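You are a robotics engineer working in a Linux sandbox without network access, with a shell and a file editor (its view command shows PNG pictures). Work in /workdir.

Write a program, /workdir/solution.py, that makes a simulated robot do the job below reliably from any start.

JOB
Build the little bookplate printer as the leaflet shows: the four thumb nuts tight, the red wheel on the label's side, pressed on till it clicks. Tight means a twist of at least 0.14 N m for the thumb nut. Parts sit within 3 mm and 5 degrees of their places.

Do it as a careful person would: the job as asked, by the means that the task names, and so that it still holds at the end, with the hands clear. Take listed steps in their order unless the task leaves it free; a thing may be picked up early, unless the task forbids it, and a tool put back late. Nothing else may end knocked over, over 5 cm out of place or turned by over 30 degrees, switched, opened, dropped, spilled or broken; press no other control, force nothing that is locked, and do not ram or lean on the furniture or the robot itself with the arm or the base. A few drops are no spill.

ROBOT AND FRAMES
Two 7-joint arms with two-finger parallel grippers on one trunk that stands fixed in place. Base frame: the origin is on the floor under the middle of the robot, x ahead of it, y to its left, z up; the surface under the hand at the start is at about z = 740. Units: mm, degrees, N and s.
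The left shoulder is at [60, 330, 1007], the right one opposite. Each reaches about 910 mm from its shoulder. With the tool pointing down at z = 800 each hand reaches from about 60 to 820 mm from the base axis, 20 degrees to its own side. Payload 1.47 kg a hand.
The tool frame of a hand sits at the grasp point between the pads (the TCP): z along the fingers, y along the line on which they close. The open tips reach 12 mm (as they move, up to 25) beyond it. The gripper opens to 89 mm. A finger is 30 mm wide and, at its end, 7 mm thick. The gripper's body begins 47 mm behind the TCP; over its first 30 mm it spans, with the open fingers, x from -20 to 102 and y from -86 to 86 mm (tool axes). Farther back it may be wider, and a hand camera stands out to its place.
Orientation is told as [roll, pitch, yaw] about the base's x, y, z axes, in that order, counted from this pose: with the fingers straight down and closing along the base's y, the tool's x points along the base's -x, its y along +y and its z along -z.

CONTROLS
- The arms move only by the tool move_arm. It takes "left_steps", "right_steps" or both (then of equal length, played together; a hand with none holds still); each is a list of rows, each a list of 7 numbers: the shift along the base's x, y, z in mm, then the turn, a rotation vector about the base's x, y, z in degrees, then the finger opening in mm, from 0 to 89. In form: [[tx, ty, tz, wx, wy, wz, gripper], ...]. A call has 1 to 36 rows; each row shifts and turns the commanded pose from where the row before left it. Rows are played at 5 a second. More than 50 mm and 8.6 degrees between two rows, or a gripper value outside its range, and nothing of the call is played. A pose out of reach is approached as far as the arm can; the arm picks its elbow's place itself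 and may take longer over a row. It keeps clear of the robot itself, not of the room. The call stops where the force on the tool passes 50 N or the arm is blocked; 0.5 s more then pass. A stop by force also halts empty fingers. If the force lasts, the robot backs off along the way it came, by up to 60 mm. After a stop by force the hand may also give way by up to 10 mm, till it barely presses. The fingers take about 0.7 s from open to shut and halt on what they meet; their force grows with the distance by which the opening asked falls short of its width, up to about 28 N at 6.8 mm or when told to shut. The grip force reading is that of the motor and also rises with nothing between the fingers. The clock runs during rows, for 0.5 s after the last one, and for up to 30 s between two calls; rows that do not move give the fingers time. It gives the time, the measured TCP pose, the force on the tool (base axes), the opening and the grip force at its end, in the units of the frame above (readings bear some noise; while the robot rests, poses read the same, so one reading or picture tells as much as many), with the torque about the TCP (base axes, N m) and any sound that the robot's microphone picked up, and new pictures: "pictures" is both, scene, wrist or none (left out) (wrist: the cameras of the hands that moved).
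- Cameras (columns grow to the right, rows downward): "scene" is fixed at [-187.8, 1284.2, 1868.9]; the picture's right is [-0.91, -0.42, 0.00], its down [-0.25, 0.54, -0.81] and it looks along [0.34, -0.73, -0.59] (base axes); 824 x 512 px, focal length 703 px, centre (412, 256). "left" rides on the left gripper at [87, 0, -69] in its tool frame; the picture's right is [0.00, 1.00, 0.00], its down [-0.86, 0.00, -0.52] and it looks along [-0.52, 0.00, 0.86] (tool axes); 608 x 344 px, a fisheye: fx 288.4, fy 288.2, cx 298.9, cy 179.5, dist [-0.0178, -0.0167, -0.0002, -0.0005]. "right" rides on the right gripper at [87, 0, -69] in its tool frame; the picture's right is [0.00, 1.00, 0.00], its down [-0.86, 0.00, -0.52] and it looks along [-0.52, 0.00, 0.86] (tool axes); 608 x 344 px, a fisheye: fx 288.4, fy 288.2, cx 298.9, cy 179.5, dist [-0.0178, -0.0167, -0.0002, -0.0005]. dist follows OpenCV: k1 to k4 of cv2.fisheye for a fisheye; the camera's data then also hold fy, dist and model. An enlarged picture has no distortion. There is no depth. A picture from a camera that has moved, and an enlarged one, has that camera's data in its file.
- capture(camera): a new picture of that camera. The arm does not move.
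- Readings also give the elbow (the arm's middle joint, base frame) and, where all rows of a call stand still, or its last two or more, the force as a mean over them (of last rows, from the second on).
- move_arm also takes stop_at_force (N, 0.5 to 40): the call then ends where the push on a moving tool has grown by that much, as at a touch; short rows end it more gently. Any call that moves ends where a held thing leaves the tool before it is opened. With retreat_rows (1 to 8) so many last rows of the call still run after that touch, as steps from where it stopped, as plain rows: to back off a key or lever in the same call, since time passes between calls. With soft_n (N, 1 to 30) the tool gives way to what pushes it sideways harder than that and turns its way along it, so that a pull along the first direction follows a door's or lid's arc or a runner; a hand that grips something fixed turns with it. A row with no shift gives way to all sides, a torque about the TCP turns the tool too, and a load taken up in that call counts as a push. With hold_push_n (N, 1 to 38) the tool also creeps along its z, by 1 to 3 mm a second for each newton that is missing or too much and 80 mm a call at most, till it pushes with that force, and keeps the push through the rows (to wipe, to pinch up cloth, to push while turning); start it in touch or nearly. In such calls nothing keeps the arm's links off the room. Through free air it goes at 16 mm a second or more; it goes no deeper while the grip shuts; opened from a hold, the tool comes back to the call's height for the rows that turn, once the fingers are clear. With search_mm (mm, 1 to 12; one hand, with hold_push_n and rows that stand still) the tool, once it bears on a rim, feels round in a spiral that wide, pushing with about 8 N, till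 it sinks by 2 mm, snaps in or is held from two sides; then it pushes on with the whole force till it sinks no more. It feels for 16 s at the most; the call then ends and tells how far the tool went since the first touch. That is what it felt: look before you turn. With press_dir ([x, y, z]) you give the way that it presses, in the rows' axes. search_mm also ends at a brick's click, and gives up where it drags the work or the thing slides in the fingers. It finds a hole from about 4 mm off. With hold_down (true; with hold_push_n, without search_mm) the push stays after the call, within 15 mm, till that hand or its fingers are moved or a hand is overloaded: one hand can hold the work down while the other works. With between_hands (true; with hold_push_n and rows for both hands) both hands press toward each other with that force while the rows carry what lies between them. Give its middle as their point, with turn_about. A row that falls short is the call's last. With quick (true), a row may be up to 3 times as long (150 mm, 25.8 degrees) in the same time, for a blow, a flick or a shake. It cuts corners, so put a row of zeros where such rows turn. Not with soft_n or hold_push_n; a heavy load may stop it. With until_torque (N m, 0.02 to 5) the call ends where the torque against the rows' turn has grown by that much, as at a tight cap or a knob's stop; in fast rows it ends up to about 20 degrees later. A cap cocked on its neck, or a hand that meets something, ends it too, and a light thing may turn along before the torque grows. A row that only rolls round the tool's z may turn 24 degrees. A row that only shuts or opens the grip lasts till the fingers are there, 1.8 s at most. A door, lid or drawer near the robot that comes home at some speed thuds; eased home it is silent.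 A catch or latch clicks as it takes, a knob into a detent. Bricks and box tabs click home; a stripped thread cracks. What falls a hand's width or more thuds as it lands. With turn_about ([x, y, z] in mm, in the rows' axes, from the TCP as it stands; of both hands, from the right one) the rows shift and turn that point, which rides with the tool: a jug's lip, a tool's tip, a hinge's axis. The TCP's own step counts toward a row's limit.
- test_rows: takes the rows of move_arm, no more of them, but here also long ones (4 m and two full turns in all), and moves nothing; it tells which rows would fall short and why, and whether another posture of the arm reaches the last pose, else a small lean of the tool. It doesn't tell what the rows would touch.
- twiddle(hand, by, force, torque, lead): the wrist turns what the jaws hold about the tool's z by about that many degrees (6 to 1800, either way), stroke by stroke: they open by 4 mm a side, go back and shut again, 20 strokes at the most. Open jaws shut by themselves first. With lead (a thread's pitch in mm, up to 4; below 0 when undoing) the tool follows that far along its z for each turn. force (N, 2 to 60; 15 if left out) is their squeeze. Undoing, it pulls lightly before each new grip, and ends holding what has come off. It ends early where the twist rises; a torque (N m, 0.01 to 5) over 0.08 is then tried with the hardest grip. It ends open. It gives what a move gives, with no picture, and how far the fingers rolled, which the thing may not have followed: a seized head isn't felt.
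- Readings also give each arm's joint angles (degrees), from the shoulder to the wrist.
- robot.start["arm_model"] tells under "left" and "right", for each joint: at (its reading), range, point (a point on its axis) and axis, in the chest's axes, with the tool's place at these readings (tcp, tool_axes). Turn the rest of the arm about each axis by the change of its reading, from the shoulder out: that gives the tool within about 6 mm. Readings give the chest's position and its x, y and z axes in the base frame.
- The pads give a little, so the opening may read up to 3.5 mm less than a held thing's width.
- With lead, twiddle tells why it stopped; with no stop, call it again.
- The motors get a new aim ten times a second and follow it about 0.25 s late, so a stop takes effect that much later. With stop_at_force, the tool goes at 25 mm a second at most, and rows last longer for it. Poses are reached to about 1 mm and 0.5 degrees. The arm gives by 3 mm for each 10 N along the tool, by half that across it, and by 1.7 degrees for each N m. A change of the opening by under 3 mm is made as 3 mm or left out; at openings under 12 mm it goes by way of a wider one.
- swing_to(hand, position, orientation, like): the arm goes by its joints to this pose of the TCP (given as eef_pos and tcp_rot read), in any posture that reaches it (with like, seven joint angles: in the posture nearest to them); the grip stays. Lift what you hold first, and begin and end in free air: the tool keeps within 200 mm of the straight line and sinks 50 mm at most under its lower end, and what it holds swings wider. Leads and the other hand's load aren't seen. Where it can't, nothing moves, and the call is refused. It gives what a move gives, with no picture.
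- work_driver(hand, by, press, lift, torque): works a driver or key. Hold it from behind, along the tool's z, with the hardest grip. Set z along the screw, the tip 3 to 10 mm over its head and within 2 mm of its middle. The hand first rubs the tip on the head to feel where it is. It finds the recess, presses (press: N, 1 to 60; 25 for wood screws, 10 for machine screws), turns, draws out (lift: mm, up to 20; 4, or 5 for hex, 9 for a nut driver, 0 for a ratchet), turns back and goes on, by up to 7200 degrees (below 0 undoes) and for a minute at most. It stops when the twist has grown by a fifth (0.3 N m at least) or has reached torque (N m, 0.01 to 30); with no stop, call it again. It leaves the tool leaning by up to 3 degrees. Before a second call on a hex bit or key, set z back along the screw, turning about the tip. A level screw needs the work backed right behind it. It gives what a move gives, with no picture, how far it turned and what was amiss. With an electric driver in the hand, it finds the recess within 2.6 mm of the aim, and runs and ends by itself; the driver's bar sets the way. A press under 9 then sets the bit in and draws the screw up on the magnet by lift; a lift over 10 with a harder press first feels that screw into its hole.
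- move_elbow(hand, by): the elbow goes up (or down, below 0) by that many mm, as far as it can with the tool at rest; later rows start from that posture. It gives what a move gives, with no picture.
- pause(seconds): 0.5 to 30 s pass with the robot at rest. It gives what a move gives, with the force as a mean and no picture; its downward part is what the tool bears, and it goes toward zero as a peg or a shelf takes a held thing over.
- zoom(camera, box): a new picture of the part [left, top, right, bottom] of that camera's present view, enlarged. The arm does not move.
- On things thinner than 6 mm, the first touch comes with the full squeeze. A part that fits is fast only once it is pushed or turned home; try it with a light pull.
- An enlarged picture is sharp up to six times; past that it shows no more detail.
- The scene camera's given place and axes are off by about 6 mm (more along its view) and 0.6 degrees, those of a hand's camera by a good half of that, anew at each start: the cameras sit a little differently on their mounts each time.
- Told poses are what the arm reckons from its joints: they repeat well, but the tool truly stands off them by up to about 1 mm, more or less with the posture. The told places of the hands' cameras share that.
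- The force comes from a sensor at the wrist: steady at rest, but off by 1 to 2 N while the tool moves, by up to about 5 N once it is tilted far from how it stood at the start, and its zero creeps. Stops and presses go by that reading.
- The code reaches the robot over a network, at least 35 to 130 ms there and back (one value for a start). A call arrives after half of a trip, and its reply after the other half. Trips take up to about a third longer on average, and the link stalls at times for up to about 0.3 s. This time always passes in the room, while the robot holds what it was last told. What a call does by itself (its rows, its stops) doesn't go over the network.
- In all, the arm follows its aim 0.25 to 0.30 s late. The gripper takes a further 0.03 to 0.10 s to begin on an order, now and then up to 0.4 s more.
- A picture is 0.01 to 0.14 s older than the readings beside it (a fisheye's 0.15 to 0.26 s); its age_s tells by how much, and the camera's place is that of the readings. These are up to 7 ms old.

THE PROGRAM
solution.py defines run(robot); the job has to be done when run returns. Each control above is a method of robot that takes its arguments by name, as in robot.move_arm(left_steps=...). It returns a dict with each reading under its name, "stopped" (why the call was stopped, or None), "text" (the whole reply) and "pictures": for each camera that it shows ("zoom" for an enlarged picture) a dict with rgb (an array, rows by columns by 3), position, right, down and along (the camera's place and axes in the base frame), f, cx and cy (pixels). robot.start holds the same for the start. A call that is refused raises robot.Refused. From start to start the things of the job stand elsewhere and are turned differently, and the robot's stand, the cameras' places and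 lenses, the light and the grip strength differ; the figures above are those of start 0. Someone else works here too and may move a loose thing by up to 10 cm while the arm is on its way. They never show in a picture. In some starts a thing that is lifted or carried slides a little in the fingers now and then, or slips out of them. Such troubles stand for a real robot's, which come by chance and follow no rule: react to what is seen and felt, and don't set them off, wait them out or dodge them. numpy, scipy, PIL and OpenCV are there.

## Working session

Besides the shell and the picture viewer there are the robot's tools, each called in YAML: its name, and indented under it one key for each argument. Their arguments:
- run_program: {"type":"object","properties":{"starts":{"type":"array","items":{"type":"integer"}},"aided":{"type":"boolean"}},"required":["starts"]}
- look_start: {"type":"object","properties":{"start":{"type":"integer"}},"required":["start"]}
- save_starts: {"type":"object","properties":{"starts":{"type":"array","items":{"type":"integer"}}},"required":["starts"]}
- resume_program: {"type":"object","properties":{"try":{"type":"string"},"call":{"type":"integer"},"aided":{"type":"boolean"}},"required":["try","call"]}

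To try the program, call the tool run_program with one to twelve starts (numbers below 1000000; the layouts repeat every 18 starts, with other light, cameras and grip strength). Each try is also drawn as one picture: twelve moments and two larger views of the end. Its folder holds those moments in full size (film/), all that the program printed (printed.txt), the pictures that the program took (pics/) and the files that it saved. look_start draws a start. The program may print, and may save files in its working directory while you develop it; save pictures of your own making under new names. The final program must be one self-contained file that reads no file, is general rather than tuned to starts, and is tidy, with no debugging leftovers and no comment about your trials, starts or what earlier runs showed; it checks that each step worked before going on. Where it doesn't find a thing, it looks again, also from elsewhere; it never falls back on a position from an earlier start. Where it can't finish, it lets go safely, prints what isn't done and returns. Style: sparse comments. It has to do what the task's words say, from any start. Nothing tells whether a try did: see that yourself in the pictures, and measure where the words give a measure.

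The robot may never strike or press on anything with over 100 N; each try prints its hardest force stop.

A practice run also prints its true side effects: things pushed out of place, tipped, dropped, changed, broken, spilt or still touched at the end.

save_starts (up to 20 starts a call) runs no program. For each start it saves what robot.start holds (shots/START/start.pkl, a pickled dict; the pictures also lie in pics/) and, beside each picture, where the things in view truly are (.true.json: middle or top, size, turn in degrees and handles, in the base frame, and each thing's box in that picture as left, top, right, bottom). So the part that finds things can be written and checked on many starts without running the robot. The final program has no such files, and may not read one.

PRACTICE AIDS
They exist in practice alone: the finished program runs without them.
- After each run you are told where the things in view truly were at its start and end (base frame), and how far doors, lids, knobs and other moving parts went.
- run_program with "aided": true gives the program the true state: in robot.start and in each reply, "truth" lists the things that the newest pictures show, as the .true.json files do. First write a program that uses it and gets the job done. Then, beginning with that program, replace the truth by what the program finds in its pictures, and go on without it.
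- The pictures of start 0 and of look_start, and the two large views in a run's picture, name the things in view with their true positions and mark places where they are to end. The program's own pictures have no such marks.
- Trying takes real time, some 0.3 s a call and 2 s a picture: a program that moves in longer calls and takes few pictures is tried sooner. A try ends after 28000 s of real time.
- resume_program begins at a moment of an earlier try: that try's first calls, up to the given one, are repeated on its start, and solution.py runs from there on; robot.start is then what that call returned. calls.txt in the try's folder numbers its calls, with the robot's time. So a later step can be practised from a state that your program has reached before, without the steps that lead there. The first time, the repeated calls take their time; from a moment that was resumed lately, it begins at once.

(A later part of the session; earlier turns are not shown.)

View /workdir/tmp/o.png

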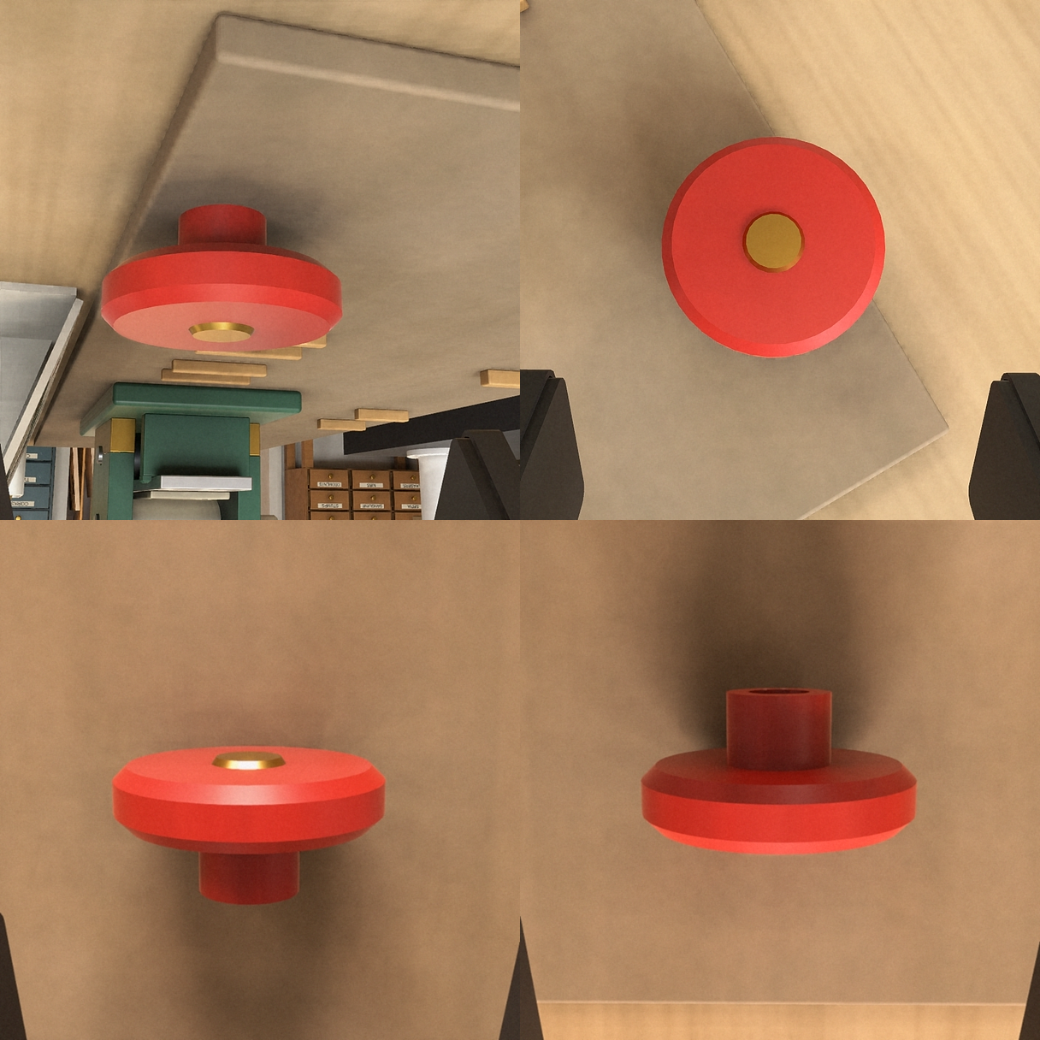

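```bash
cd /workdir && wc -l src/*.py && cat src/a_head.py src/b_vision.py src/c_models.py
```

```text
   60 src/a_head.py
  224 src/b_vision.py
  130 src/c_models.py
  191 src/d_arm.py
  145 src/e_plan.py
  321 src/f_find.py
  353 src/g_job.py
  323 src/h_build.py
 1747 total
"""Builds the little bookplate printer. Units: mm, degrees, N; poses are 4 x 4 matrices in the base frame."""
import collections
import contextlib
import functools
import itertools
import math

import cv2
import numpy as np
from scipy.spatial.transform import Rotation

X, Y, Z = np.eye(3)
DOWN = np.diag([-1.0, 1.0, -1.0])


def turn(axis, degrees):
    return Rotation.from_rotvec(np.radians(degrees) * np.asarray(axis, float)).as_matrix()


def rotvec(R):
    return np.degrees(Rotation.from_matrix(R).as_rotvec())


def pose(p=(0, 0, 0), R=np.eye(3)):
    T = np.eye(4)
    T[:3, :3], T[:3, 3] = R, p
    return T


def inv(T):
    return pose(-T[:3, :3].T @ T[:3, 3], T[:3, :3].T)


def apply(T, points):
    return np.asarray(points, float) @ T[:3, :3].T + T[:3, 3]


def shifted(T, d):
    return pose(T[:3, 3] + d, T[:3, :3])


def unit(v):
    return v / (np.linalg.norm(v, axis=-1, keepdims=True) + 1e-12)


def heading(v):
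    return math.degrees(math.atan2(v[1], v[0]))


def angle(a, b):
    return math.degrees(math.acos(np.clip(unit(a) @ unit(b), -1, 1)))


def wrap(degrees):
    return (degrees + 180) % 360 - 180


def hand_pose(p, yaw, pitch=0.0):
    """Fingers down, the camera behind them seen along yaw; a pitch below 0 points the fingers ahead."""
    return pose(p, turn(Z, yaw) @ turn(Y, pitch) @ DOWN)


# ---------------------------------------------------------------- edge models and their fitting

TONES = np.array([[1 / 3, 1.2, 0], [1 / 3, -1.2, 0.7], [1 / 3, 0, -0.7]], np.float32)
SLANTS, BRIGHT = 12, 125


class Shape:
    """Sampled edges (point, tangent, two face normals, mark), round sides, and the boxes that it fills.

    The mark says how much an edge tells about which way round a part lies.
    """

    def __init__(self):
        self.rows = np.zeros((0, 13))
        self.sides = []
        self.boxes = []

    def add(self, p, t, n1, n2, mark=0):
        cols = [np.broadcast_to(np.asarray(v, float), p.shape) for v in (p, t, n1, n2)]
        self.rows = np.vstack([self.rows, np.hstack(cols + [np.full((len(p), 1), mark)])])

    def line(self, a, b, n1, n2, step=2.0, mark=0):
        a, b = np.asarray(a, float), np.asarray(b, float)
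        n = max(2, int(np.linalg.norm(b - a) / step))
        self.add(a + np.outer((np.arange(n) + 0.5) / n, b - a), unit(b - a), n1, n2, mark)

    def ring(self, centre, radius, face, n=24, solid=False, arc=(0, 360), u=None, mark=0):
        face = np.asarray(face, float)
        u = unit(np.cross(face, X if abs(face[0]) < 0.9 else Y)) if u is None else u
        a = np.radians(arc[0] + (arc[1] - arc[0]) * (np.arange(n) + 0.5) / n)
        out = np.outer(np.cos(a), u) + np.outer(np.sin(a), np.cross(face, u))
        self.add(centre + radius * out, np.cross(face, out), face, out if solid else face, mark)

    def side(self, a, b, radius, step=2.0, mark=0):
        self.sides.append((np.asarray(a, float), np.asarray(b, float), radius, step, mark))

    def block(self, centre, size, step=2.0, margin=1.0, bevel=0.0, keep=lambda p: np.ones(len(p), bool)):
        centre, half = np.asarray(centre, float), np.asarray(size, float) / 2
        first = len(self.rows)
        for k in range(3):
            along, u, v = np.roll(np.eye(3), -k, 0)
            for su, sv in itertools.product((-1, 1), repeat=2):
                mid, reach = centre + (su * u + sv * v) * (half - bevel), along * (half - margin)
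                self.line(mid - reach, mid + reach, su * u, sv * v, step)
        new = self.rows[first:]
        self.rows = np.vstack([self.rows[:first], new[keep(new[:, :3])]])
        self.boxes.append((pose(centre), half))

    def seen_from(self, eye):
        """Points, tangents and marks of the edges that face the eye."""
        look = unit(eye - self.rows[:, :3])
        facing = np.maximum((look * self.rows[:, 6:9]).sum(1), (look * self.rows[:, 9:12]).sum(1))
        rows = [self.rows[facing > 0.1][:, [0, 1, 2, 3, 4, 5, 12]]]
        for a, b, radius, step, mark in self.sides:
            axis, n = unit(b - a), max(2, int(np.linalg.norm(b - a) / step))
            out = eye - a - axis * ((eye - a) @ axis)
            c = radius / max(np.linalg.norm(out), 1e-6)
            if c < 0.8:
                for s in (-1, 1):
                    p = a + radius * (c * unit(out) + s * math.sqrt(1 - c * c) * np.cross(axis, unit(out)))
                    p = p + np.outer((np.arange(n) + 0.5) / n, b - a)
                    rows.append(np.hstack([p, np.tile(np.append(axis, mark), (n, 1))]))
        rows = np.vstack(rows)
        return rows[:, :3], rows[:, 3:6], rows[:, 6]

    def placed(self, T):
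        return [(T @ B, half) for B, half in self.boxes]


def corners(boxes, grow=0.0):
    signs = np.array(list(itertools.product((-1, 1), repeat=3)))
    return np.vstack([apply(B, signs * (half + grow)) for B, half in boxes])


def within(points, boxes, grow=0.0):
    out = np.zeros(len(points), bool)
    for B, half in boxes:
        out |= (np.abs(apply(inv(B), points)) < half + grow).all(1)
    return out


def hidden(points, eye, boxes, grow=0.0):
    """Which points lie behind one of the boxes."""
    out = np.zeros(len(points), bool)
    for B, half in boxes:
        p, e = (points - B[:3, 3]) @ B[:3, :3], (eye - B[:3, 3]) @ B[:3, :3]
        d = e - p
        d[np.abs(d) < 1e-9] = 1e-9
        t0, t1 = (-half - grow - p) / d, (half + grow - p) / d
        enter, leave = np.minimum(t0, t1).max(1), np.maximum(t0, t1).min(1)
        out |= (enter < leave) & (leave > 0) & (enter < 1)
    return out


class View:
    """An enlarged picture with its camera's pose and the boxes that stand in its way."""

    def __init__(self, picture, camera, blockers=()):
        self.rgb = np.ascontiguousarray(picture["rgb"])
        self.f, self.mid = picture["f"], np.array([picture["cx"], picture["cy"]]) - 0.5
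        self.R, self.eye = camera[:3, :3], camera[:3, 3]
        self.blockers = list(blockers)
        self.smooth = cv2.GaussianBlur(self.rgb.astype(np.float32), (0, 0), 0.7) + 10

    def project(self, points):
        c = (points - self.eye) @ self.R
        return self.f * c[..., :2] / np.maximum(c[..., 2:], 1.0) + self.mid

    def rays(self, uv):
        q = (np.asarray(uv, float) - self.mid) / self.f
        return np.concatenate([q, np.ones(q.shape[:-1] + (1,))], -1) @ self.R.T

    def on_plane(self, uv, z):
        d = self.rays(uv)
        return self.eye + d * ((z - self.eye[2]) / np.minimum(d[..., 2:], -1e-3))

    def inside(self, uv, margin=3):
        h, w = self.rgb.shape[:2]
        return (uv >= margin).all(-1) & (uv[..., 0] < w - margin) & (uv[..., 1] < h - margin)

    def sample(self, image, uv):
        flat = uv.reshape(len(uv), -1, 2).astype(np.float32)
        out = cv2.remap(image, flat[..., 0], flat[..., 1], cv2.INTER_LINEAR, borderMode=cv2.BORDER_REPLICATE)
        return out.reshape(uv.shape[:-1] + image.shape[2:])

    def cover(self, boxes, grow=0.0):
        """The pixels that these boxes take up."""
        mask = np.zeros(self.rgb.shape[:2], np.uint8)
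        for box in boxes:
            uv = np.clip(self.project(corners([box], grow)), -2e4, 2e4)
            if ((corners([box]) - self.eye) @ self.R[:, 2]).max() > 1:
                cv2.fillConvexPoly(mask, cv2.convexHull(np.rint(uv).astype(np.int32)), 1)
        return mask > 0

    def distances(self):
        """For each slant of an edge, how many quarter pixels the nearest such edge is away."""
        tones = np.log(self.smooth) @ TONES
        gx, gy = cv2.Sobel(tones, -1, 1, 0), cv2.Sobel(tones, -1, 0, 1)
        strongest = (gx * gx + gy * gy).argmax(2)[..., None]
        gx, gy = (np.take_along_axis(g, strongest, 2)[..., 0] for g in (gx, gy))
        edge = cv2.Canny((125 * gx).astype(np.int16), (125 * gy).astype(np.int16), 22, 36, L2gradient=True) > 0
        slant = np.arctan2(gx, -gy) * SLANTS / np.pi
        near = [edge & (np.abs((slant - k + SLANTS / 2) % SLANTS - SLANTS / 2) < 1.3) for k in range(SLANTS)]
        return np.array([np.minimum(4 * cv2.distanceTransform(np.uint8(~m), cv2.DIST_L2, 3), 255) for m in near], np.uint8)

    def edges(self, shape, T, blockers=()):
        """Visible edge points in the room, their pixels, normals in the picture and marks."""
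        p, t, marks = shape.seen_from(apply(inv(T), self.eye))
        p, t = apply(T, p), t @ T[:3, :3].T
        uv = self.project(p)
        ok = self.inside(uv) & ~hidden(p, self.eye, self.blockers, 0.5)
        ok &= ~hidden(p, self.eye, shape.placed(T) + list(blockers), -0.8)
        p, t, uv = p[ok], t[ok], uv[ok]
        along = unit(self.project(p + 0.1 * t) - uv)
        return p, uv, along[:, ::-1] * [-1, 1], marks[ok]

    def search(self, uv, normal, reach):
        """Offset along the normal and strength of the best edge near each pixel."""
        steps = np.arange(-math.ceil(reach) - 2, math.ceil(reach) + 3.0)
        along = normal[:, ::-1] * [-1, 1]
        grid = uv[:, None] + steps[:, None] * normal[:, None]
        profile = sum(self.sample(self.smooth, grid + k * along[:, None]) for k in (-2, -1, 0, 1, 2))
        level = profile.mean(1, keepdims=True)
        profile = (profile / np.minimum(level, 5 * BRIGHT)) @ TONES
        slope = np.linalg.norm(profile[:, 2:] - profile[:, :-2], axis=2) / 2
        a, b, c = slope[:, :-2], slope[:, 1:-1], slope[:, 2:]
        at = steps[2:-2]
        merit = np.sqrt(np.minimum(b, 0.25)) * np.exp(-0.5 * (at / reach) ** 2) * ((b >= a) & (b > c))
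        k, i = merit.argmax(1), np.arange(len(uv))
        a, b, c = a[i, k], b[i, k], c[i, k]
        offset = at[k] + np.clip(0.5 * (c - a) / np.maximum(2 * b - a - c, 1e-6), -0.5, 0.5)
        return offset, np.where(merit[i, k] > 0, b, 0.0)


def trust(strength):
    return np.clip((strength - 0.012) / 0.03, 0, 1)


def fit(pairs, T0, sigma, reaches=(8, 5, 3, 2, 2), blockers=(), start=None, axes=np.eye(3)):
    """Fits a pose to the edges in (view, shape) pairs. sigma: how far it may shift along and turn about the axes."""
    T = (T0 if start is None else start).copy()
    Q = np.kron(np.eye(2), T0[:3, :3].T @ axes)
    prior = Q @ np.diag(1 / np.asarray(sigma, float) ** 2) @ Q.T
    for reach in reaches:
        J, r, w = [], [], []
        for view, shape in pairs:
            p, uv, normal, _ = view.edges(shape, T, blockers)
            if len(p):
                offset, strength = view.search(uv, normal, reach)
                pull = np.stack([((view.project(p + 0.01 * a) - uv) * normal).sum(1) * 100 for a in T[:3, :3].T], 1)
                J.append(np.hstack([pull, np.radians(np.cross(apply(inv(T), p), pull))]))
                r.append(offset)
                w.append(trust(strength))
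        if not J:
            break
        J, r, w = np.vstack(J), np.concatenate(r), np.concatenate(w)
        D = inv(T0) @ T
        gone, step = np.append(D[:3, 3], rotvec(D[:3, :3])), np.zeros(6)
        for scale in (reach, 0.5 * reach, 0.35 * reach, 0.35 * reach):
            k = 0.3 * w / (1 + ((r - J @ step) / scale) ** 2) ** 2
            step = np.linalg.solve(J.T @ (k[:, None] * J) + prior, J.T @ (k * r) - prior @ gone)
        T = T @ pose(step[:3], turn(step[3:], 1))
    return T


def evidence(pairs, T, blockers=(), tolerance=1.5):
    """For each visible model edge, how well the pictures show it (0 to 1), and its mark."""
    hits, marked = [np.zeros(0)], [np.zeros(0)]
    for view, shape in pairs:
        _, uv, normal, marks = view.edges(shape, T, blockers)
        if len(uv):
            offset, strength = view.search(uv, normal, tolerance + 1)
            hits.append(trust(strength) * (np.abs(offset) < tolerance))
            marked.append(marks)
    return np.concatenate(hits), np.concatenate(marked)


def support(pairs, T, blockers=(), enough=25):
    """The share of the visible model edges that the pictures show; less if there are few of them."""
    hits = evidence(pairs, T, blockers)[0]
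    return hits.sum() / max(len(hits), enough)


# ---------------------------------------------------------------- the gripper and the parts

RODS = [(a, b) for b in (43, -43) for a in (-30, 30)]
ROD_TOP, PLATE_TOP, DECK = 112.0, 60.0, 14.0
TABLE, MAT = 740.0, np.array([280.0, 860.0, 9.0])


def tip(gap):
    """How far the finger tips reach beyond the TCP."""
    return float(np.interp(gap, [0, 16, 26, 32, 40, 50, 58, 70, 89], [24.3, 25.2, 25.1, 24.7, 24.0, 22.7, 21.0, 18.4, 12.2]))


def finger_shape(gap):
    shape, end = Shape(), tip(gap) - 0.003 * gap
    for s in (-1, 1):
        y = s * 0.505 * gap
        shape.line([15.7, y + s * 7.1, end - 4], [15.7, y + s * 7.1, end - (14 if gap > 60 else 11)], X, X, 0.7)
        shape.line([14.7, y + s * 2.7, end - 1], [14.7, y + s * 6.3, end - 1], X, X, 0.5)
        shape.line([11, y, end - 1.15], [-11, y, end - 1.15], X, X, 1)
        shape.line([-15, y, end - 5], [-15, y, end - 30], X, X, 1)
    return shape


def span(low, high):
    low, high = np.asarray(low, float), np.asarray(high, float)
    return pose((low + high) / 2), np.abs(high - low) / 2


def gripper_boxes(gap, camera=True):
    end, y = tip(gap), gap / 2
    boxes = [span((-23, -50, -70), (23, 50, -45)), span((-34, -47, -140), (34, 47, -70))]
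    for s in (-1, 1):
        boxes += [span((-16, s * y, end - 42), (16, s * (y + 7.2), end)),
                  span((-9, s * y, end - 42), (9, s * (y + 13), end - 10)),
                  span((-13, s * (y + 3), end - 60), (13, s * (y + 24), end - 36)),
                  span((-10, s * (y + 20), end - 76), (10, s * (50 + 0.84 * y), end - 50))]
    if camera:
        boxes += [span((-54, -17, -122), (-30, 17, -78)), span((-48, -48, -260), (48, 48, -140)),
                  span((20, -14, -128), (80, 14, -47)), (pose((96, 0, -80), turn(Y, -31)), np.array([14, 17, 13.0]))]
    return boxes


def bar_shape(height, notches):
    shape, half = Shape(), height / 2
    shape.block((0, 0, 0), (84, 16, height), 1.5, bevel=0.15,
                keep=lambda p: (abs(p[:, 0]) > 7.4) | ~np.isin(np.sign(p[:, 2]), notches))
    for s, a in itertools.product((-1, 1), repeat=2):
        shape.ring((a * 30.1, 0, s * half), 4.8, s * Z, 20, mark=1)
        if s in notches:
            shape.line((a * 6.6, -7, s * half), (a * 6.6, 7, s * half), s * Z, s * Z, 1.5, mark=3)
            shape.ring((0, a * 8, s * half), 6.5, a * Y, 12, arc=(-75, 75), u=-s * Z, mark=1)
    return shape


def nut_shape():
    """The origin is the middle of the head; the collar is below it."""
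    shape = Shape()
    for s in (-1, 1):
        shape.ring((0, 0, s * 4.5), 12.8, s * Z, 36, solid=True)
    shape.side((0, 0, -4), (0, 0, 4), 12.8, 1.2)
    shape.ring((0, 0, 4.5), 4.3, Z, 24, mark=1)
    shape.ring((0, 0, -8.5), 4.3, -Z, 24, mark=1)
    shape.ring((0, 0, -8.5), 8.0, -Z, 30, solid=True, mark=1)
    shape.side((0, 0, -8.2), (0, 0, -4.8), 8.0, 1.0, mark=1)
    shape.boxes = [(pose(R=turn(Z, a)), np.array([12.5, 5.2, 4.5])) for a in (0, 45, 90, 135)]
    return shape


def roller_shape(reach):
    """The axis is x; the stub at +x ends at reach."""
    shape = Shape()
    for s, end in ((-1, 53), (1, reach)):
        shape.ring((s * 32.8, 0, 0), 15.8, s * X, 36, solid=True)
        shape.ring((s * (end - 0.3), 0, 0), 5.4, s * X, 16, solid=True)
        shape.side((s * 35, 0, 0), (s * (end - 2), 0, 0), 5.9, 1.5)
    shape.side((-31, 0, 0), (31, 0, 0), 16)
    shape.boxes = [(pose(R=turn(X, a)), np.array([33, 14.7, 6.1])) for a in (0, 45, 90, 135)]
    shape.boxes.append(span((-53, -4.5, -4.5), (reach, 4.5, 4.5)))
    return shape


def slab_shape(size):
    shape = Shape()
    shape.block((0, 0, 0), size, 2.5, 2.0, 0.3)
    shape.rows[:, 12] = np.abs(shape.rows[:, 4]) > 0.5
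    return shape


def mat_shape():
    """The origin is the middle of its top."""
    shape = Shape()
    shape.block((0, 0, -MAT[2] / 2), MAT, 8, 8, keep=lambda p: p[:, 2] > -1)
    return shape


def wheel_shape():
    """The origin is the middle of the rim; the hub is below it."""
    shape = Shape()
    shape.ring((0, 0, -20.5), 11, -Z, 30, solid=True)
    shape.side((0, 0, -20), (0, 0, -8), 11, 1.5)
    for s in (-1, 1):
        shape.ring((0, 0, s * 3.5), 29, s * Z, 60, solid=True)
        shape.ring((0, 0, s * 6.5), 26, s * Z, 48)
    shape.ring((0, 0, 7.3), 7.5, Z, 20, solid=True, mark=1)
    shape.boxes = [(pose(R=turn(Z, a)), np.array([26.5, 11, 6])) for a in (0, 45, 90, 135)]
    shape.boxes.append(span((-8, -8, -20.5), (8, 8, 0)))
    return shape


def base_shape():
    """The origin is under its middle; x runs along it and the label faces -y."""
    shape = Shape()
    shape.block((0, 0, 6.9), (209.5, 115.6, 13.4), 3, 4)
    for s in (-1, 1):
        shape.block((s * 68.2, 0, 32.9), (11.5, 67.7, 37.8), 3, 4)
    for a, b in RODS:
        shape.side((a, b, 16), (a, b, 109), 3.95, 2)
        shape.ring((a, b, ROD_TOP), 3, Z, 12)
        shape.boxes.append(span((a - 3.4, b - 3.4, DECK), (a + 3.4, b + 3.4, ROD_TOP)))
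    return shape


SHAPES = {"base": base_shape(), "bearing": bar_shape(22, [1]), "block": bar_shape(46, [-1, 1]),
          "cap": bar_shape(16, [-1]), "nut": nut_shape(), "short roller": roller_shape(53),
          "long roller": roller_shape(78), "plate": slab_shape((190, 56, 8)), "felt": slab_shape((110, 52, 5)),
          "wheel": wheel_shape(), "mat": mat_shape()}
BARS = {"bearing": 22.0, "block": 46.0, "cap": 16.0}
ROUND, SLABS, EITHER_WAY = ("nut", "wheel"), ("plate", "felt"), ("block", "plate", "felt")
```

```bash
cd /workdir && cat src/d_arm.py src/e_plan.py
```

```text
# ---------------------------------------------------------------- arms

SPARE = np.array([15, 15, 15, 42, 15, 15, 22])


class Trouble(Exception):
    """A step did not work as planned."""


def split_yaw(R):
    """R as a turn about the vertical after the smallest tilt."""
    q = Rotation.from_matrix(R @ DOWN).as_quat()
    yaw = math.degrees(2 * math.atan2(q[2], q[3]))
    return yaw, rotvec(turn(Z, -yaw) @ R @ DOWN)


class Arm:
    def __init__(self, robot, name):
        self.robot, self.name, self.side = robot, name, 1 if name == "left" else -1
        self.read(robot.start)
        self.opening, self.held, self.hold, self.width = 89.0, None, None, 0.0
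        model = robot.start["arm_model"][name]
        chest = pose(robot.start["chest position"], np.array(robot.start["chest axes"]).T)
        self.points, self.axes = apply(chest, model["point"]), unit(np.array(model["axis"]) @ chest[:3, :3].T)
        self.zero, self.limits = np.array(model["at"]), np.array(model["range"])
        self.tool = chest @ pose(model["tcp"], Rotation.from_matrix(np.array(model["tool_axes"]).T).as_matrix())
        self.shoulder = self.points[0]
        self.lens = robot.start["pictures"][name]
        self.told = inv(self.T) @ camera_pose(self.lens)
        self.camera, self.sureness = self.told, 0.0

    def read(self, reply):
        n = self.name
        self.T = pose(reply[n + "_eef_pos"], Rotation.from_euler("xyz", reply[n + "_tcp_rot"], degrees=True).as_matrix() @ DOWN)
        self.force, self.moment = np.array(reply[n + "_force"]), np.array(reply[n + "_moment"])
        self.gap, self.joints = reply[n + "_finger_gap"], np.array(reply[n + "_joint angles"])
        self.reply = reply
        return reply

    @property
    def at(self):
        return self.T[:3, 3].copy()

    def chain(self, q):
        """The tool's pose and each joint's point and axis at these angles."""
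        M, points, axes = np.eye(4), [], []
        for p, a, change in zip(self.points, self.axes, q - self.zero):
            points.append(apply(M, p))
            axes.append(M[:3, :3] @ a)
            R = cv2.Rodrigues(a * math.radians(change))[0]
            M = M @ pose(p - R @ p, R)
        return M @ self.tool, np.array(points), np.array(axes)

    def wound(self, T):
        """The yaw of a pose counted from the shoulder's direction, the way that the last joint winds: 0 to 360."""
        wrist = T[:3, 3] - 200 * T[:3, 2] - self.shoulder
        return (self.side * (split_yaw(T[:3, :3])[0] - heading(wrist))) % 360

    def solve(self, T, spare=1.0):
        """Joint angles with the elbow up that reach T with some room to spare, or None."""
        wrist = T[:3, 3] - 200 * T[:3, 2] - self.shoulder
        q = np.array([10 - self.side * heading(wrist), 15, -15, 100, 0, 65, self.wound(T) - 180])
        for _ in range(40):
            M, points, axes = self.chain(q)
            error = np.append(T[:3, 3] - M[:3, 3], 5 * rotvec(T[:3, :3] @ M[:3, :3].T))
            if np.abs(error).max() < 0.5:
                inside = (q > self.limits[:, 0] + spare * SPARE) & (q < self.limits[:, 1] - spare * np.minimum(SPARE, 22))
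                return q if inside.all() else None
            J = np.vstack([np.radians(np.cross(axes, M[:3, 3] - points)).T, 5 * axes.T])
            step = J.T @ np.linalg.solve(J @ J.T + 0.02 * np.eye(6), error)
            q = q + step * min(1, 20 / np.abs(step).max())
        return None

    def twisted(self):
        """Whether the wrist has flipped over, which costs reach."""
        q = self.solve(self.T, 0)
        return q is not None and abs(q[4] - self.joints[4]) > 110

    def play(self, rows, **options):
        """Plays rows, in several calls if need be; tells whether they were stopped."""
        for first in range(0, len(rows), 36):
            part = [[float(v) for v in row] for row in rows[first:first + 36]]
            reply = self.read(self.robot.move_arm(**{self.name + "_steps": part}, pictures="none", **options))
            self.opening = part[-1][6]
            self.feel()
            if reply["stopped"]:
                return True
        return False

    def feel(self):
        if self.held and self.gap < self.width - 5.5:
            kind, self.held = self.held.kind, None
            raise Trouble(f"the {kind} slipped out of the fingers")

    def route(self, goals, pace):
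        """The poses on the way through the goals; wide turns go the way that the last joint allows."""
        poses, T, wound = [], self.T, self.wound(self.T)
        wound += 360 * round((self.joints[6] + 180 - wound) / 360)
        for goal in goals:
            (yaw0, tilt0), (yaw1, tilt1) = split_yaw(T[:3, :3]), split_yaw(goal[:3, :3])
            sweep = wrap(yaw1 - yaw0)
            if abs(sweep) > 12:
                sweep += 360 * round((self.side * (self.wound(goal) - wound) - sweep) / 360)
            d = goal[:3, 3] - T[:3, 3]
            n = max(1, math.ceil(max(np.linalg.norm(d) / pace, (abs(sweep) + np.linalg.norm(tilt1 - tilt0)) / 8)))
            poses += [pose(T[:3, 3] + d * k, turn(Z, yaw0 + sweep * k) @ turn(tilt0 + (tilt1 - tilt0) * k, 1) @ DOWN)
                      for k in np.arange(1, n + 1) / n]
            T, wound = goal, self.wound(goal)
        return poses

    def go(self, *goals, gap=None, pace=40.0, settle=0, **options):
        gap, poses = self.opening if gap is None else gap, [self.T] + self.route(goals, pace)
        rows = [[*(b - a)[:3, 3], *rotvec(b[:3, :3] @ a[:3, :3].T), gap] for a, b in zip(poses, poses[1:])]
        return self.play(rows + [[0] * 6 + [gap]] * settle, **options)

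    def shift(self, d, pace=40.0, gap=None, settle=0, **options):
        gap, n = self.opening if gap is None else gap, max(1, math.ceil(np.linalg.norm(d) / pace))
        return self.play([[*(np.asarray(d) / n), 0, 0, 0, gap]] * n + [[0] * 6 + [gap]] * settle, **options)

    def press(self, force, way=-Z, rows=2, **options):
        self.play([[0] * 6 + [self.opening]] * rows, hold_push_n=force, press_dir=[float(v) for v in way], **options)

    def swing(self, T):
        """Goes to a pose in the usual posture."""
        q, angles = self.solve(T), Rotation.from_matrix(T[:3, :3] @ DOWN).as_euler("xyz", degrees=True)
        try:
            self.read(self.robot.swing_to(hand=self.name, position=T[:3, 3].tolist(), orientation=angles.tolist(),
                                          **({} if q is None else {"like": q.tolist()})))
        except self.robot.Refused:
            self.go(T)

    def off(self, T):
        """How far the tool is from a pose, in mm or degrees."""
        return max(np.linalg.norm(T[:3, 3] - self.at), np.linalg.norm(rotvec(T[:3, :3] @ self.T[:3, :3].T)))

    def grip(self, gap):
        self.play([[0] * 6 + [gap]] * 2)

    def rest(self, seconds=0.5):
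        self.read(self.robot.pause(seconds=seconds))
        self.feel()

    def boxes(self, T=None, gap=None, camera=True):
        T = self.T if T is None else T
        return [(T @ B, half) for B, half in gripper_boxes(self.gap if gap is None else gap, camera)]

    def pixels(self, points):
        """Where points of the room lie in the fisheye picture."""
        c = apply(inv(self.T @ self.camera), points)
        r = np.hypot(c[..., 0], c[..., 1]) + 1e-9
        t = np.arctan2(r, c[..., 2])
        t = t * (1 + sum(k * np.minimum(t, 1.3) ** (2 * i + 2) for i, k in enumerate(self.lens["dist"])))
        return c[..., :2] * (t / r)[..., None] * [self.lens["f"], self.lens["fy"]] + [self.lens["cx"], self.lens["cy"]]

    def zoom(self, points):
        """An enlarged picture that takes in these points."""
        height, width = self.lens["rgb"].shape[:2]
        uv = self.pixels(np.asarray(points, float))
        low = np.clip(uv.min(0) - 6, 0, [width - 60, height - 60])
        high = np.clip(uv.max(0) + 6, low + 60, [width, height])
        return self.robot.zoom(camera=self.name, box=[int(v) for v in (*low, *high)])["pictures"]["zoom"]

    def view(self, points):
        return View(self.zoom(points), self.T @ self.camera, self.boxes(camera=False))

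    def calibrate(self):
        """Finds the camera's place on the hand from pictures of the fingers."""
        pairs = []
        for gap in (40, 89):
            self.grip(gap)
            self.rest()
            shape = finger_shape(self.gap)
            frame = [(x, s * (gap / 2 + 16), z) for x, z in ((22, 32), (-15, -20)) for s in (-1, 1)]
            pairs.append((View(self.zoom(apply(self.T, frame)), self.told), shape))
        offsets = sorted(itertools.product((0, -2.5, 2.5, -5, 5), (0, -2.5, 2.5, -5, 5), (0, -6, 6)), key=np.linalg.norm)
        for offset in offsets:
            start = pose(self.told[:3, :3] @ offset)
            T = fit(pairs, np.eye(4), (4, 4, 5, 0.25, 0.25, 0.25), (24, 16, 12, 8, 5, 3, 2), start=start)
            share = support(pairs, T)
            if share > self.sureness:
                self.camera, self.sureness = inv(T) @ self.told, share
            if share > 0.93:
                break
        log("calibrated", self.name, self.camera[:3, 3], self.sureness, offset)  #dev


def camera_pose(picture):
    axes = np.stack([picture["right"], picture["down"], picture["along"]], 1)
    return pose(picture["position"], Rotation.from_matrix(axes).as_matrix())


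# ---------------------------------------------------------------- clearances and grasps

def clearances(first, second, enough=30.0):
    """For each of the second boxes a lower bound of its distance from the first; below 0 where they overlap."""
    out = np.full(len(second), float(enough))
    if not first or not second:
        return out
    (A, a), (B, b) = ((np.array([box[0] for box in boxes]), np.array([box[1] for box in boxes])) for boxes in (first, second))
    local = np.einsum("nmi,mij->nmj", A[:, None, :3, 3] - B[None, :, :3, 3], B[:, :3, :3])
    rough = np.linalg.norm(np.maximum(np.abs(local) - b, 0), axis=2) - np.linalg.norm(a, axis=1)[:, None]
    i, j = np.nonzero(rough < enough)
    u, v = A[i, :3, :3].transpose(0, 2, 1), B[j, :3, :3].transpose(0, 2, 1)
    across = np.cross(u[:, :, None], v[:, None]).reshape(-1, 9, 3)
    axes = np.concatenate([u, v, across / np.maximum(np.linalg.norm(across, axis=2, keepdims=True), 1e-3)], 1)
    apart = np.abs(np.einsum("nki,ni->nk", axes, A[i, :3, 3] - B[j, :3, 3]))
    apart -= np.einsum("nkj,nj->nk", np.abs(np.einsum("nki,nji->nkj", axes, u)), a[i])
    apart -= np.einsum("nkj,nj->nk", np.abs(np.einsum("nki,nji->nkj", axes, v)), b[j])
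    apart[np.linalg.norm(axes, axis=2) < 0.99] = -1e3
    np.minimum.at(out, j, apart.max(1))
    return out


def clearance(first, second, enough=30.0):
    return float(clearances(first, second, enough).min(initial=enough))


def back(T, distance):
    return T @ pose((0, 0, -distance))


def upward(T):
    return [back(T, 70), back(T, 45), shifted(T, 30 * Z)]


def clear_of_rods(T):
    top = max(30, TABLE + MAT[2] + ROD_TOP + 70 - T[2, 3])
    return [shifted(T, k * top * Z) for k in (1, 0.6, 0.3)] + [back(T, 70), back(T, 45)]


Plan = collections.namedtuple("Plan", "cost thing arm grasp goal first_gap last_gap")


class Grasp:
    """A pose of the tool in a part's frame."""

    def __init__(self, closing, approach, tips, width, cost):
        R = np.stack([np.cross(closing, approach), closing, approach], 1)
        self.G, self.width, self.cost = pose(tips - approach * tip(width), R), width, cost


def grasp_family(closing, way, width, depths, pitches=(0,), offsets=(0,), about=0.0):
    """Grasps from one way: the tips go to a depth past the part's origin, the hand pitches about the closing line."""
    out = []
    for s, (k, depth), pitch, offset in itertools.product((1, -1), enumerate(depths), pitches, offsets):
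        approach = turn(closing, pitch) @ way
        tips = way * about + approach * (depth - about) + offset * np.cross(closing, way)
        out.append(Grasp(s * closing, approach, tips, width, 2 * k + 0.1 * abs(pitch) + 0.25 * abs(offset - offsets[0])))
    return out


def fitting_grasps(kind):
    """The grasps in which a part can be put in its place, cheapest first."""
    if kind in BARS:
        depths = [min(13, BARS[kind] - 5) - BARS[kind] / 2, 8.5 - BARS[kind] / 2]
        families = [grasp_family(Y, -Z, 16, depths, (0, -15, 15), (0, -14, 14), depths[0])]
    elif kind == "nut":
        families = [grasp_family(turn(Z, a) @ Y, -Z, 25.5, (5, 3)) for a in range(0, 180, 30)]
    elif kind == "wheel":
        families = [grasp_family(turn(Z, a) @ Y, -Z, 58, depths, pitches, about=about) for a in range(0, 180, 15)
                    for depths, pitches, about in (((8, 4), (-45, 45, -60, 60, -90, 90), 0), ((0,), (-110, 110, -120, 120), -7))]
    elif kind in SLABS:
        size = (56, (2.5,)) if kind == "plate" else (52, (5, 1.4))
        families = [grasp_family(Y, -Z, *size, (0, -15, 15), (s * 59, s * 48)) for s in (-1, 1)]
    else:
        ways = [turn(X, a) @ -Z for a in range(-40, 41, 10)]
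        families = [grasp_family(np.cross(way, X), way, 32, (9, 6), (0, -10, 10, -25, 25)) for way in ways]
    return sorted(sum(families, []), key=lambda grasp: grasp.cost)


def pinches(kind):
    """The ways to squeeze a part: the closing line, the width, and the points that a pad can bear on."""
    if kind in ROUND:
        line = np.outer(np.linspace(-4.2, 4.2, 9), Z)
        return [(turn(Z, a) @ Y, 25.5 if kind == "nut" else 58, line) for a in range(0, 180, 30)]
    if kind.endswith("roller"):
        return [(turn(X, a) @ Y, 32, np.outer(np.arange(-30, 31, 2), X)) for a in (0, -20, 20, -40, 40)]
    half = SHAPES[kind].boxes[0][1]
    grid = np.array(list(itertools.product(*(np.linspace(0.5 - h, h - 0.5, 11) for h in half))))
    return [(axis, 2 * half @ axis, grid[np.abs(grid @ axis) < 1e-6]) for axis in (Y, Z, X) if half @ axis < 43]


def faces(kind, closing, tilts):
    """The directions in a part that point up when it lies at one of the tilts with the closing line level."""
    if kind.endswith("roller"):
        return [np.cross(X, closing)]
    tilts = (0,) if kind in SLABS and not closing[2] else tilts
    side, over = Y if closing[2] else np.cross(closing, Z), 0 if kind in EITHER_WAY else 180
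    return [up for up, tilt in ((Z, 0), (side, 90), (-side, 90), (-Z, over)) if tilt in tilts and abs(up @ closing) < 0.01]


def carrying_grasps(thing, room, tilts):
    """Grasps for laying a part on the mat at one of the tilts, cheapest first.

    With each come the part's pose over the mat as it is let go, and the pose that it tips into.
    """
    now, edge, out = thing.T[2, :3], thing.shape.rows[:, :3], []
    near = [box for box, clear in zip(room, clearances(thing.boxes(), room, 50)) if clear < 50]
    depth, offset = (v.ravel() for v in np.meshgrid(np.arange(-34, 13.0), np.arange(-36, 37, 3.0)))
    for (closing, width, face), pitch in itertools.product(pinches(thing.kind), range(-70, 71, 10)):
        approach = turn(closing, pitch) @ unit(closing * (closing @ now) - now)
        if approach @ now > -0.33:
            continue
        across = np.cross(closing, approach)
        tips = np.outer(depth, approach) + np.outer(offset, across)
        sunk = depth[:, None] - face @ approach
        bearing = (sunk > 0.8) & (sunk < 20) & (np.abs(offset[:, None] - face @ across) < 14)
        share = bearing / np.maximum(bearing.sum(1, keepdims=True), 1)
        spread = np.sqrt(np.maximum(share @ (face ** 2).sum(1) - ((share @ face) ** 2).sum(1), 1e-6))
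        lever = np.linalg.norm(np.cross(share @ face, now), axis=1)
        ends = np.array(list(itertools.product((-16, 0, 16), (-width / 2 - 9.7, width / 2 + 9.7), (0, -20))))
        fingers = tips[:, None] + np.vstack([ends, ends * [1, (width + 5) / (width + 19.4), 1]]) @ [across, closing, approach]
        usable = (spread > 1) & (lever < 5 * spread) & ~((sunk > 45) & (np.abs(offset[:, None] - face @ across) < 90)).any(1)
        usable[usable] = ~within(apply(thing.T, fingers[usable].reshape(-1, 3)), near, 1.2).reshape(-1, 24).any(1)
        for up in faces(thing.kind, closing, tilts) if usable.any() else ():
            tips_over = angle(up, now) > 40 and (thing.kind in BARS or up[2] > 0)
            leeway = TIPPING.get(thing.kind, 0) * np.sign(np.cross(up, now) @ closing) * tips_over
            for lean in {0, leeway / 2, leeway}:
                held_up = turn(closing, lean) @ up
                drop = np.maximum((edge @ held_up).min() + 1.2 - (fingers @ held_up).min(1), 0)
                strain = 0.003 * (pitch ** 2 + angle(approach, -held_up) ** 2) + 0.1 * abs(lean) + 4 * (width > 80)
                cost = strain + 14 / spread + 0.25 * lever + drop + 0.05 * np.abs(offset)
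                for band in (offset < -13, np.abs(offset) < 13, offset > 13) if approach @ held_up < -0.33 else ():
                    for k in sorted(np.flatnonzero(usable & band & (drop < 7)), key=cost.__getitem__)[:1]:
                        released, resting = (pose(-(edge @ u).min() * Z, np.array([np.cross(closing, u), closing, u])) for u in (held_up, up))
                        released = pose(R=turn(X, 15 * (thing.kind in SLABS and width < 10))) @ released
                        out += [(Grasp(s * closing, approach, tips[k], width, cost[k]), shifted(released, drop[k] * Z), resting) for s in (1, -1)]
    return sorted(out, key=lambda option: option[0].cost)


GRASPS = {kind: fitting_grasps(kind) for kind in SHAPES if kind not in ("base", "mat")}
SUPPORTS = [grasp_family(Y, -Z, 68, (-36,), (0, -15, 15, -30, 30), (-s * 68,), -36) for s in (-1, 1)]
# How far from lying flat a part may be let go and still tip that way.
TIPPING = {"nut": 36, "cap": 28, "bearing": 18}
```

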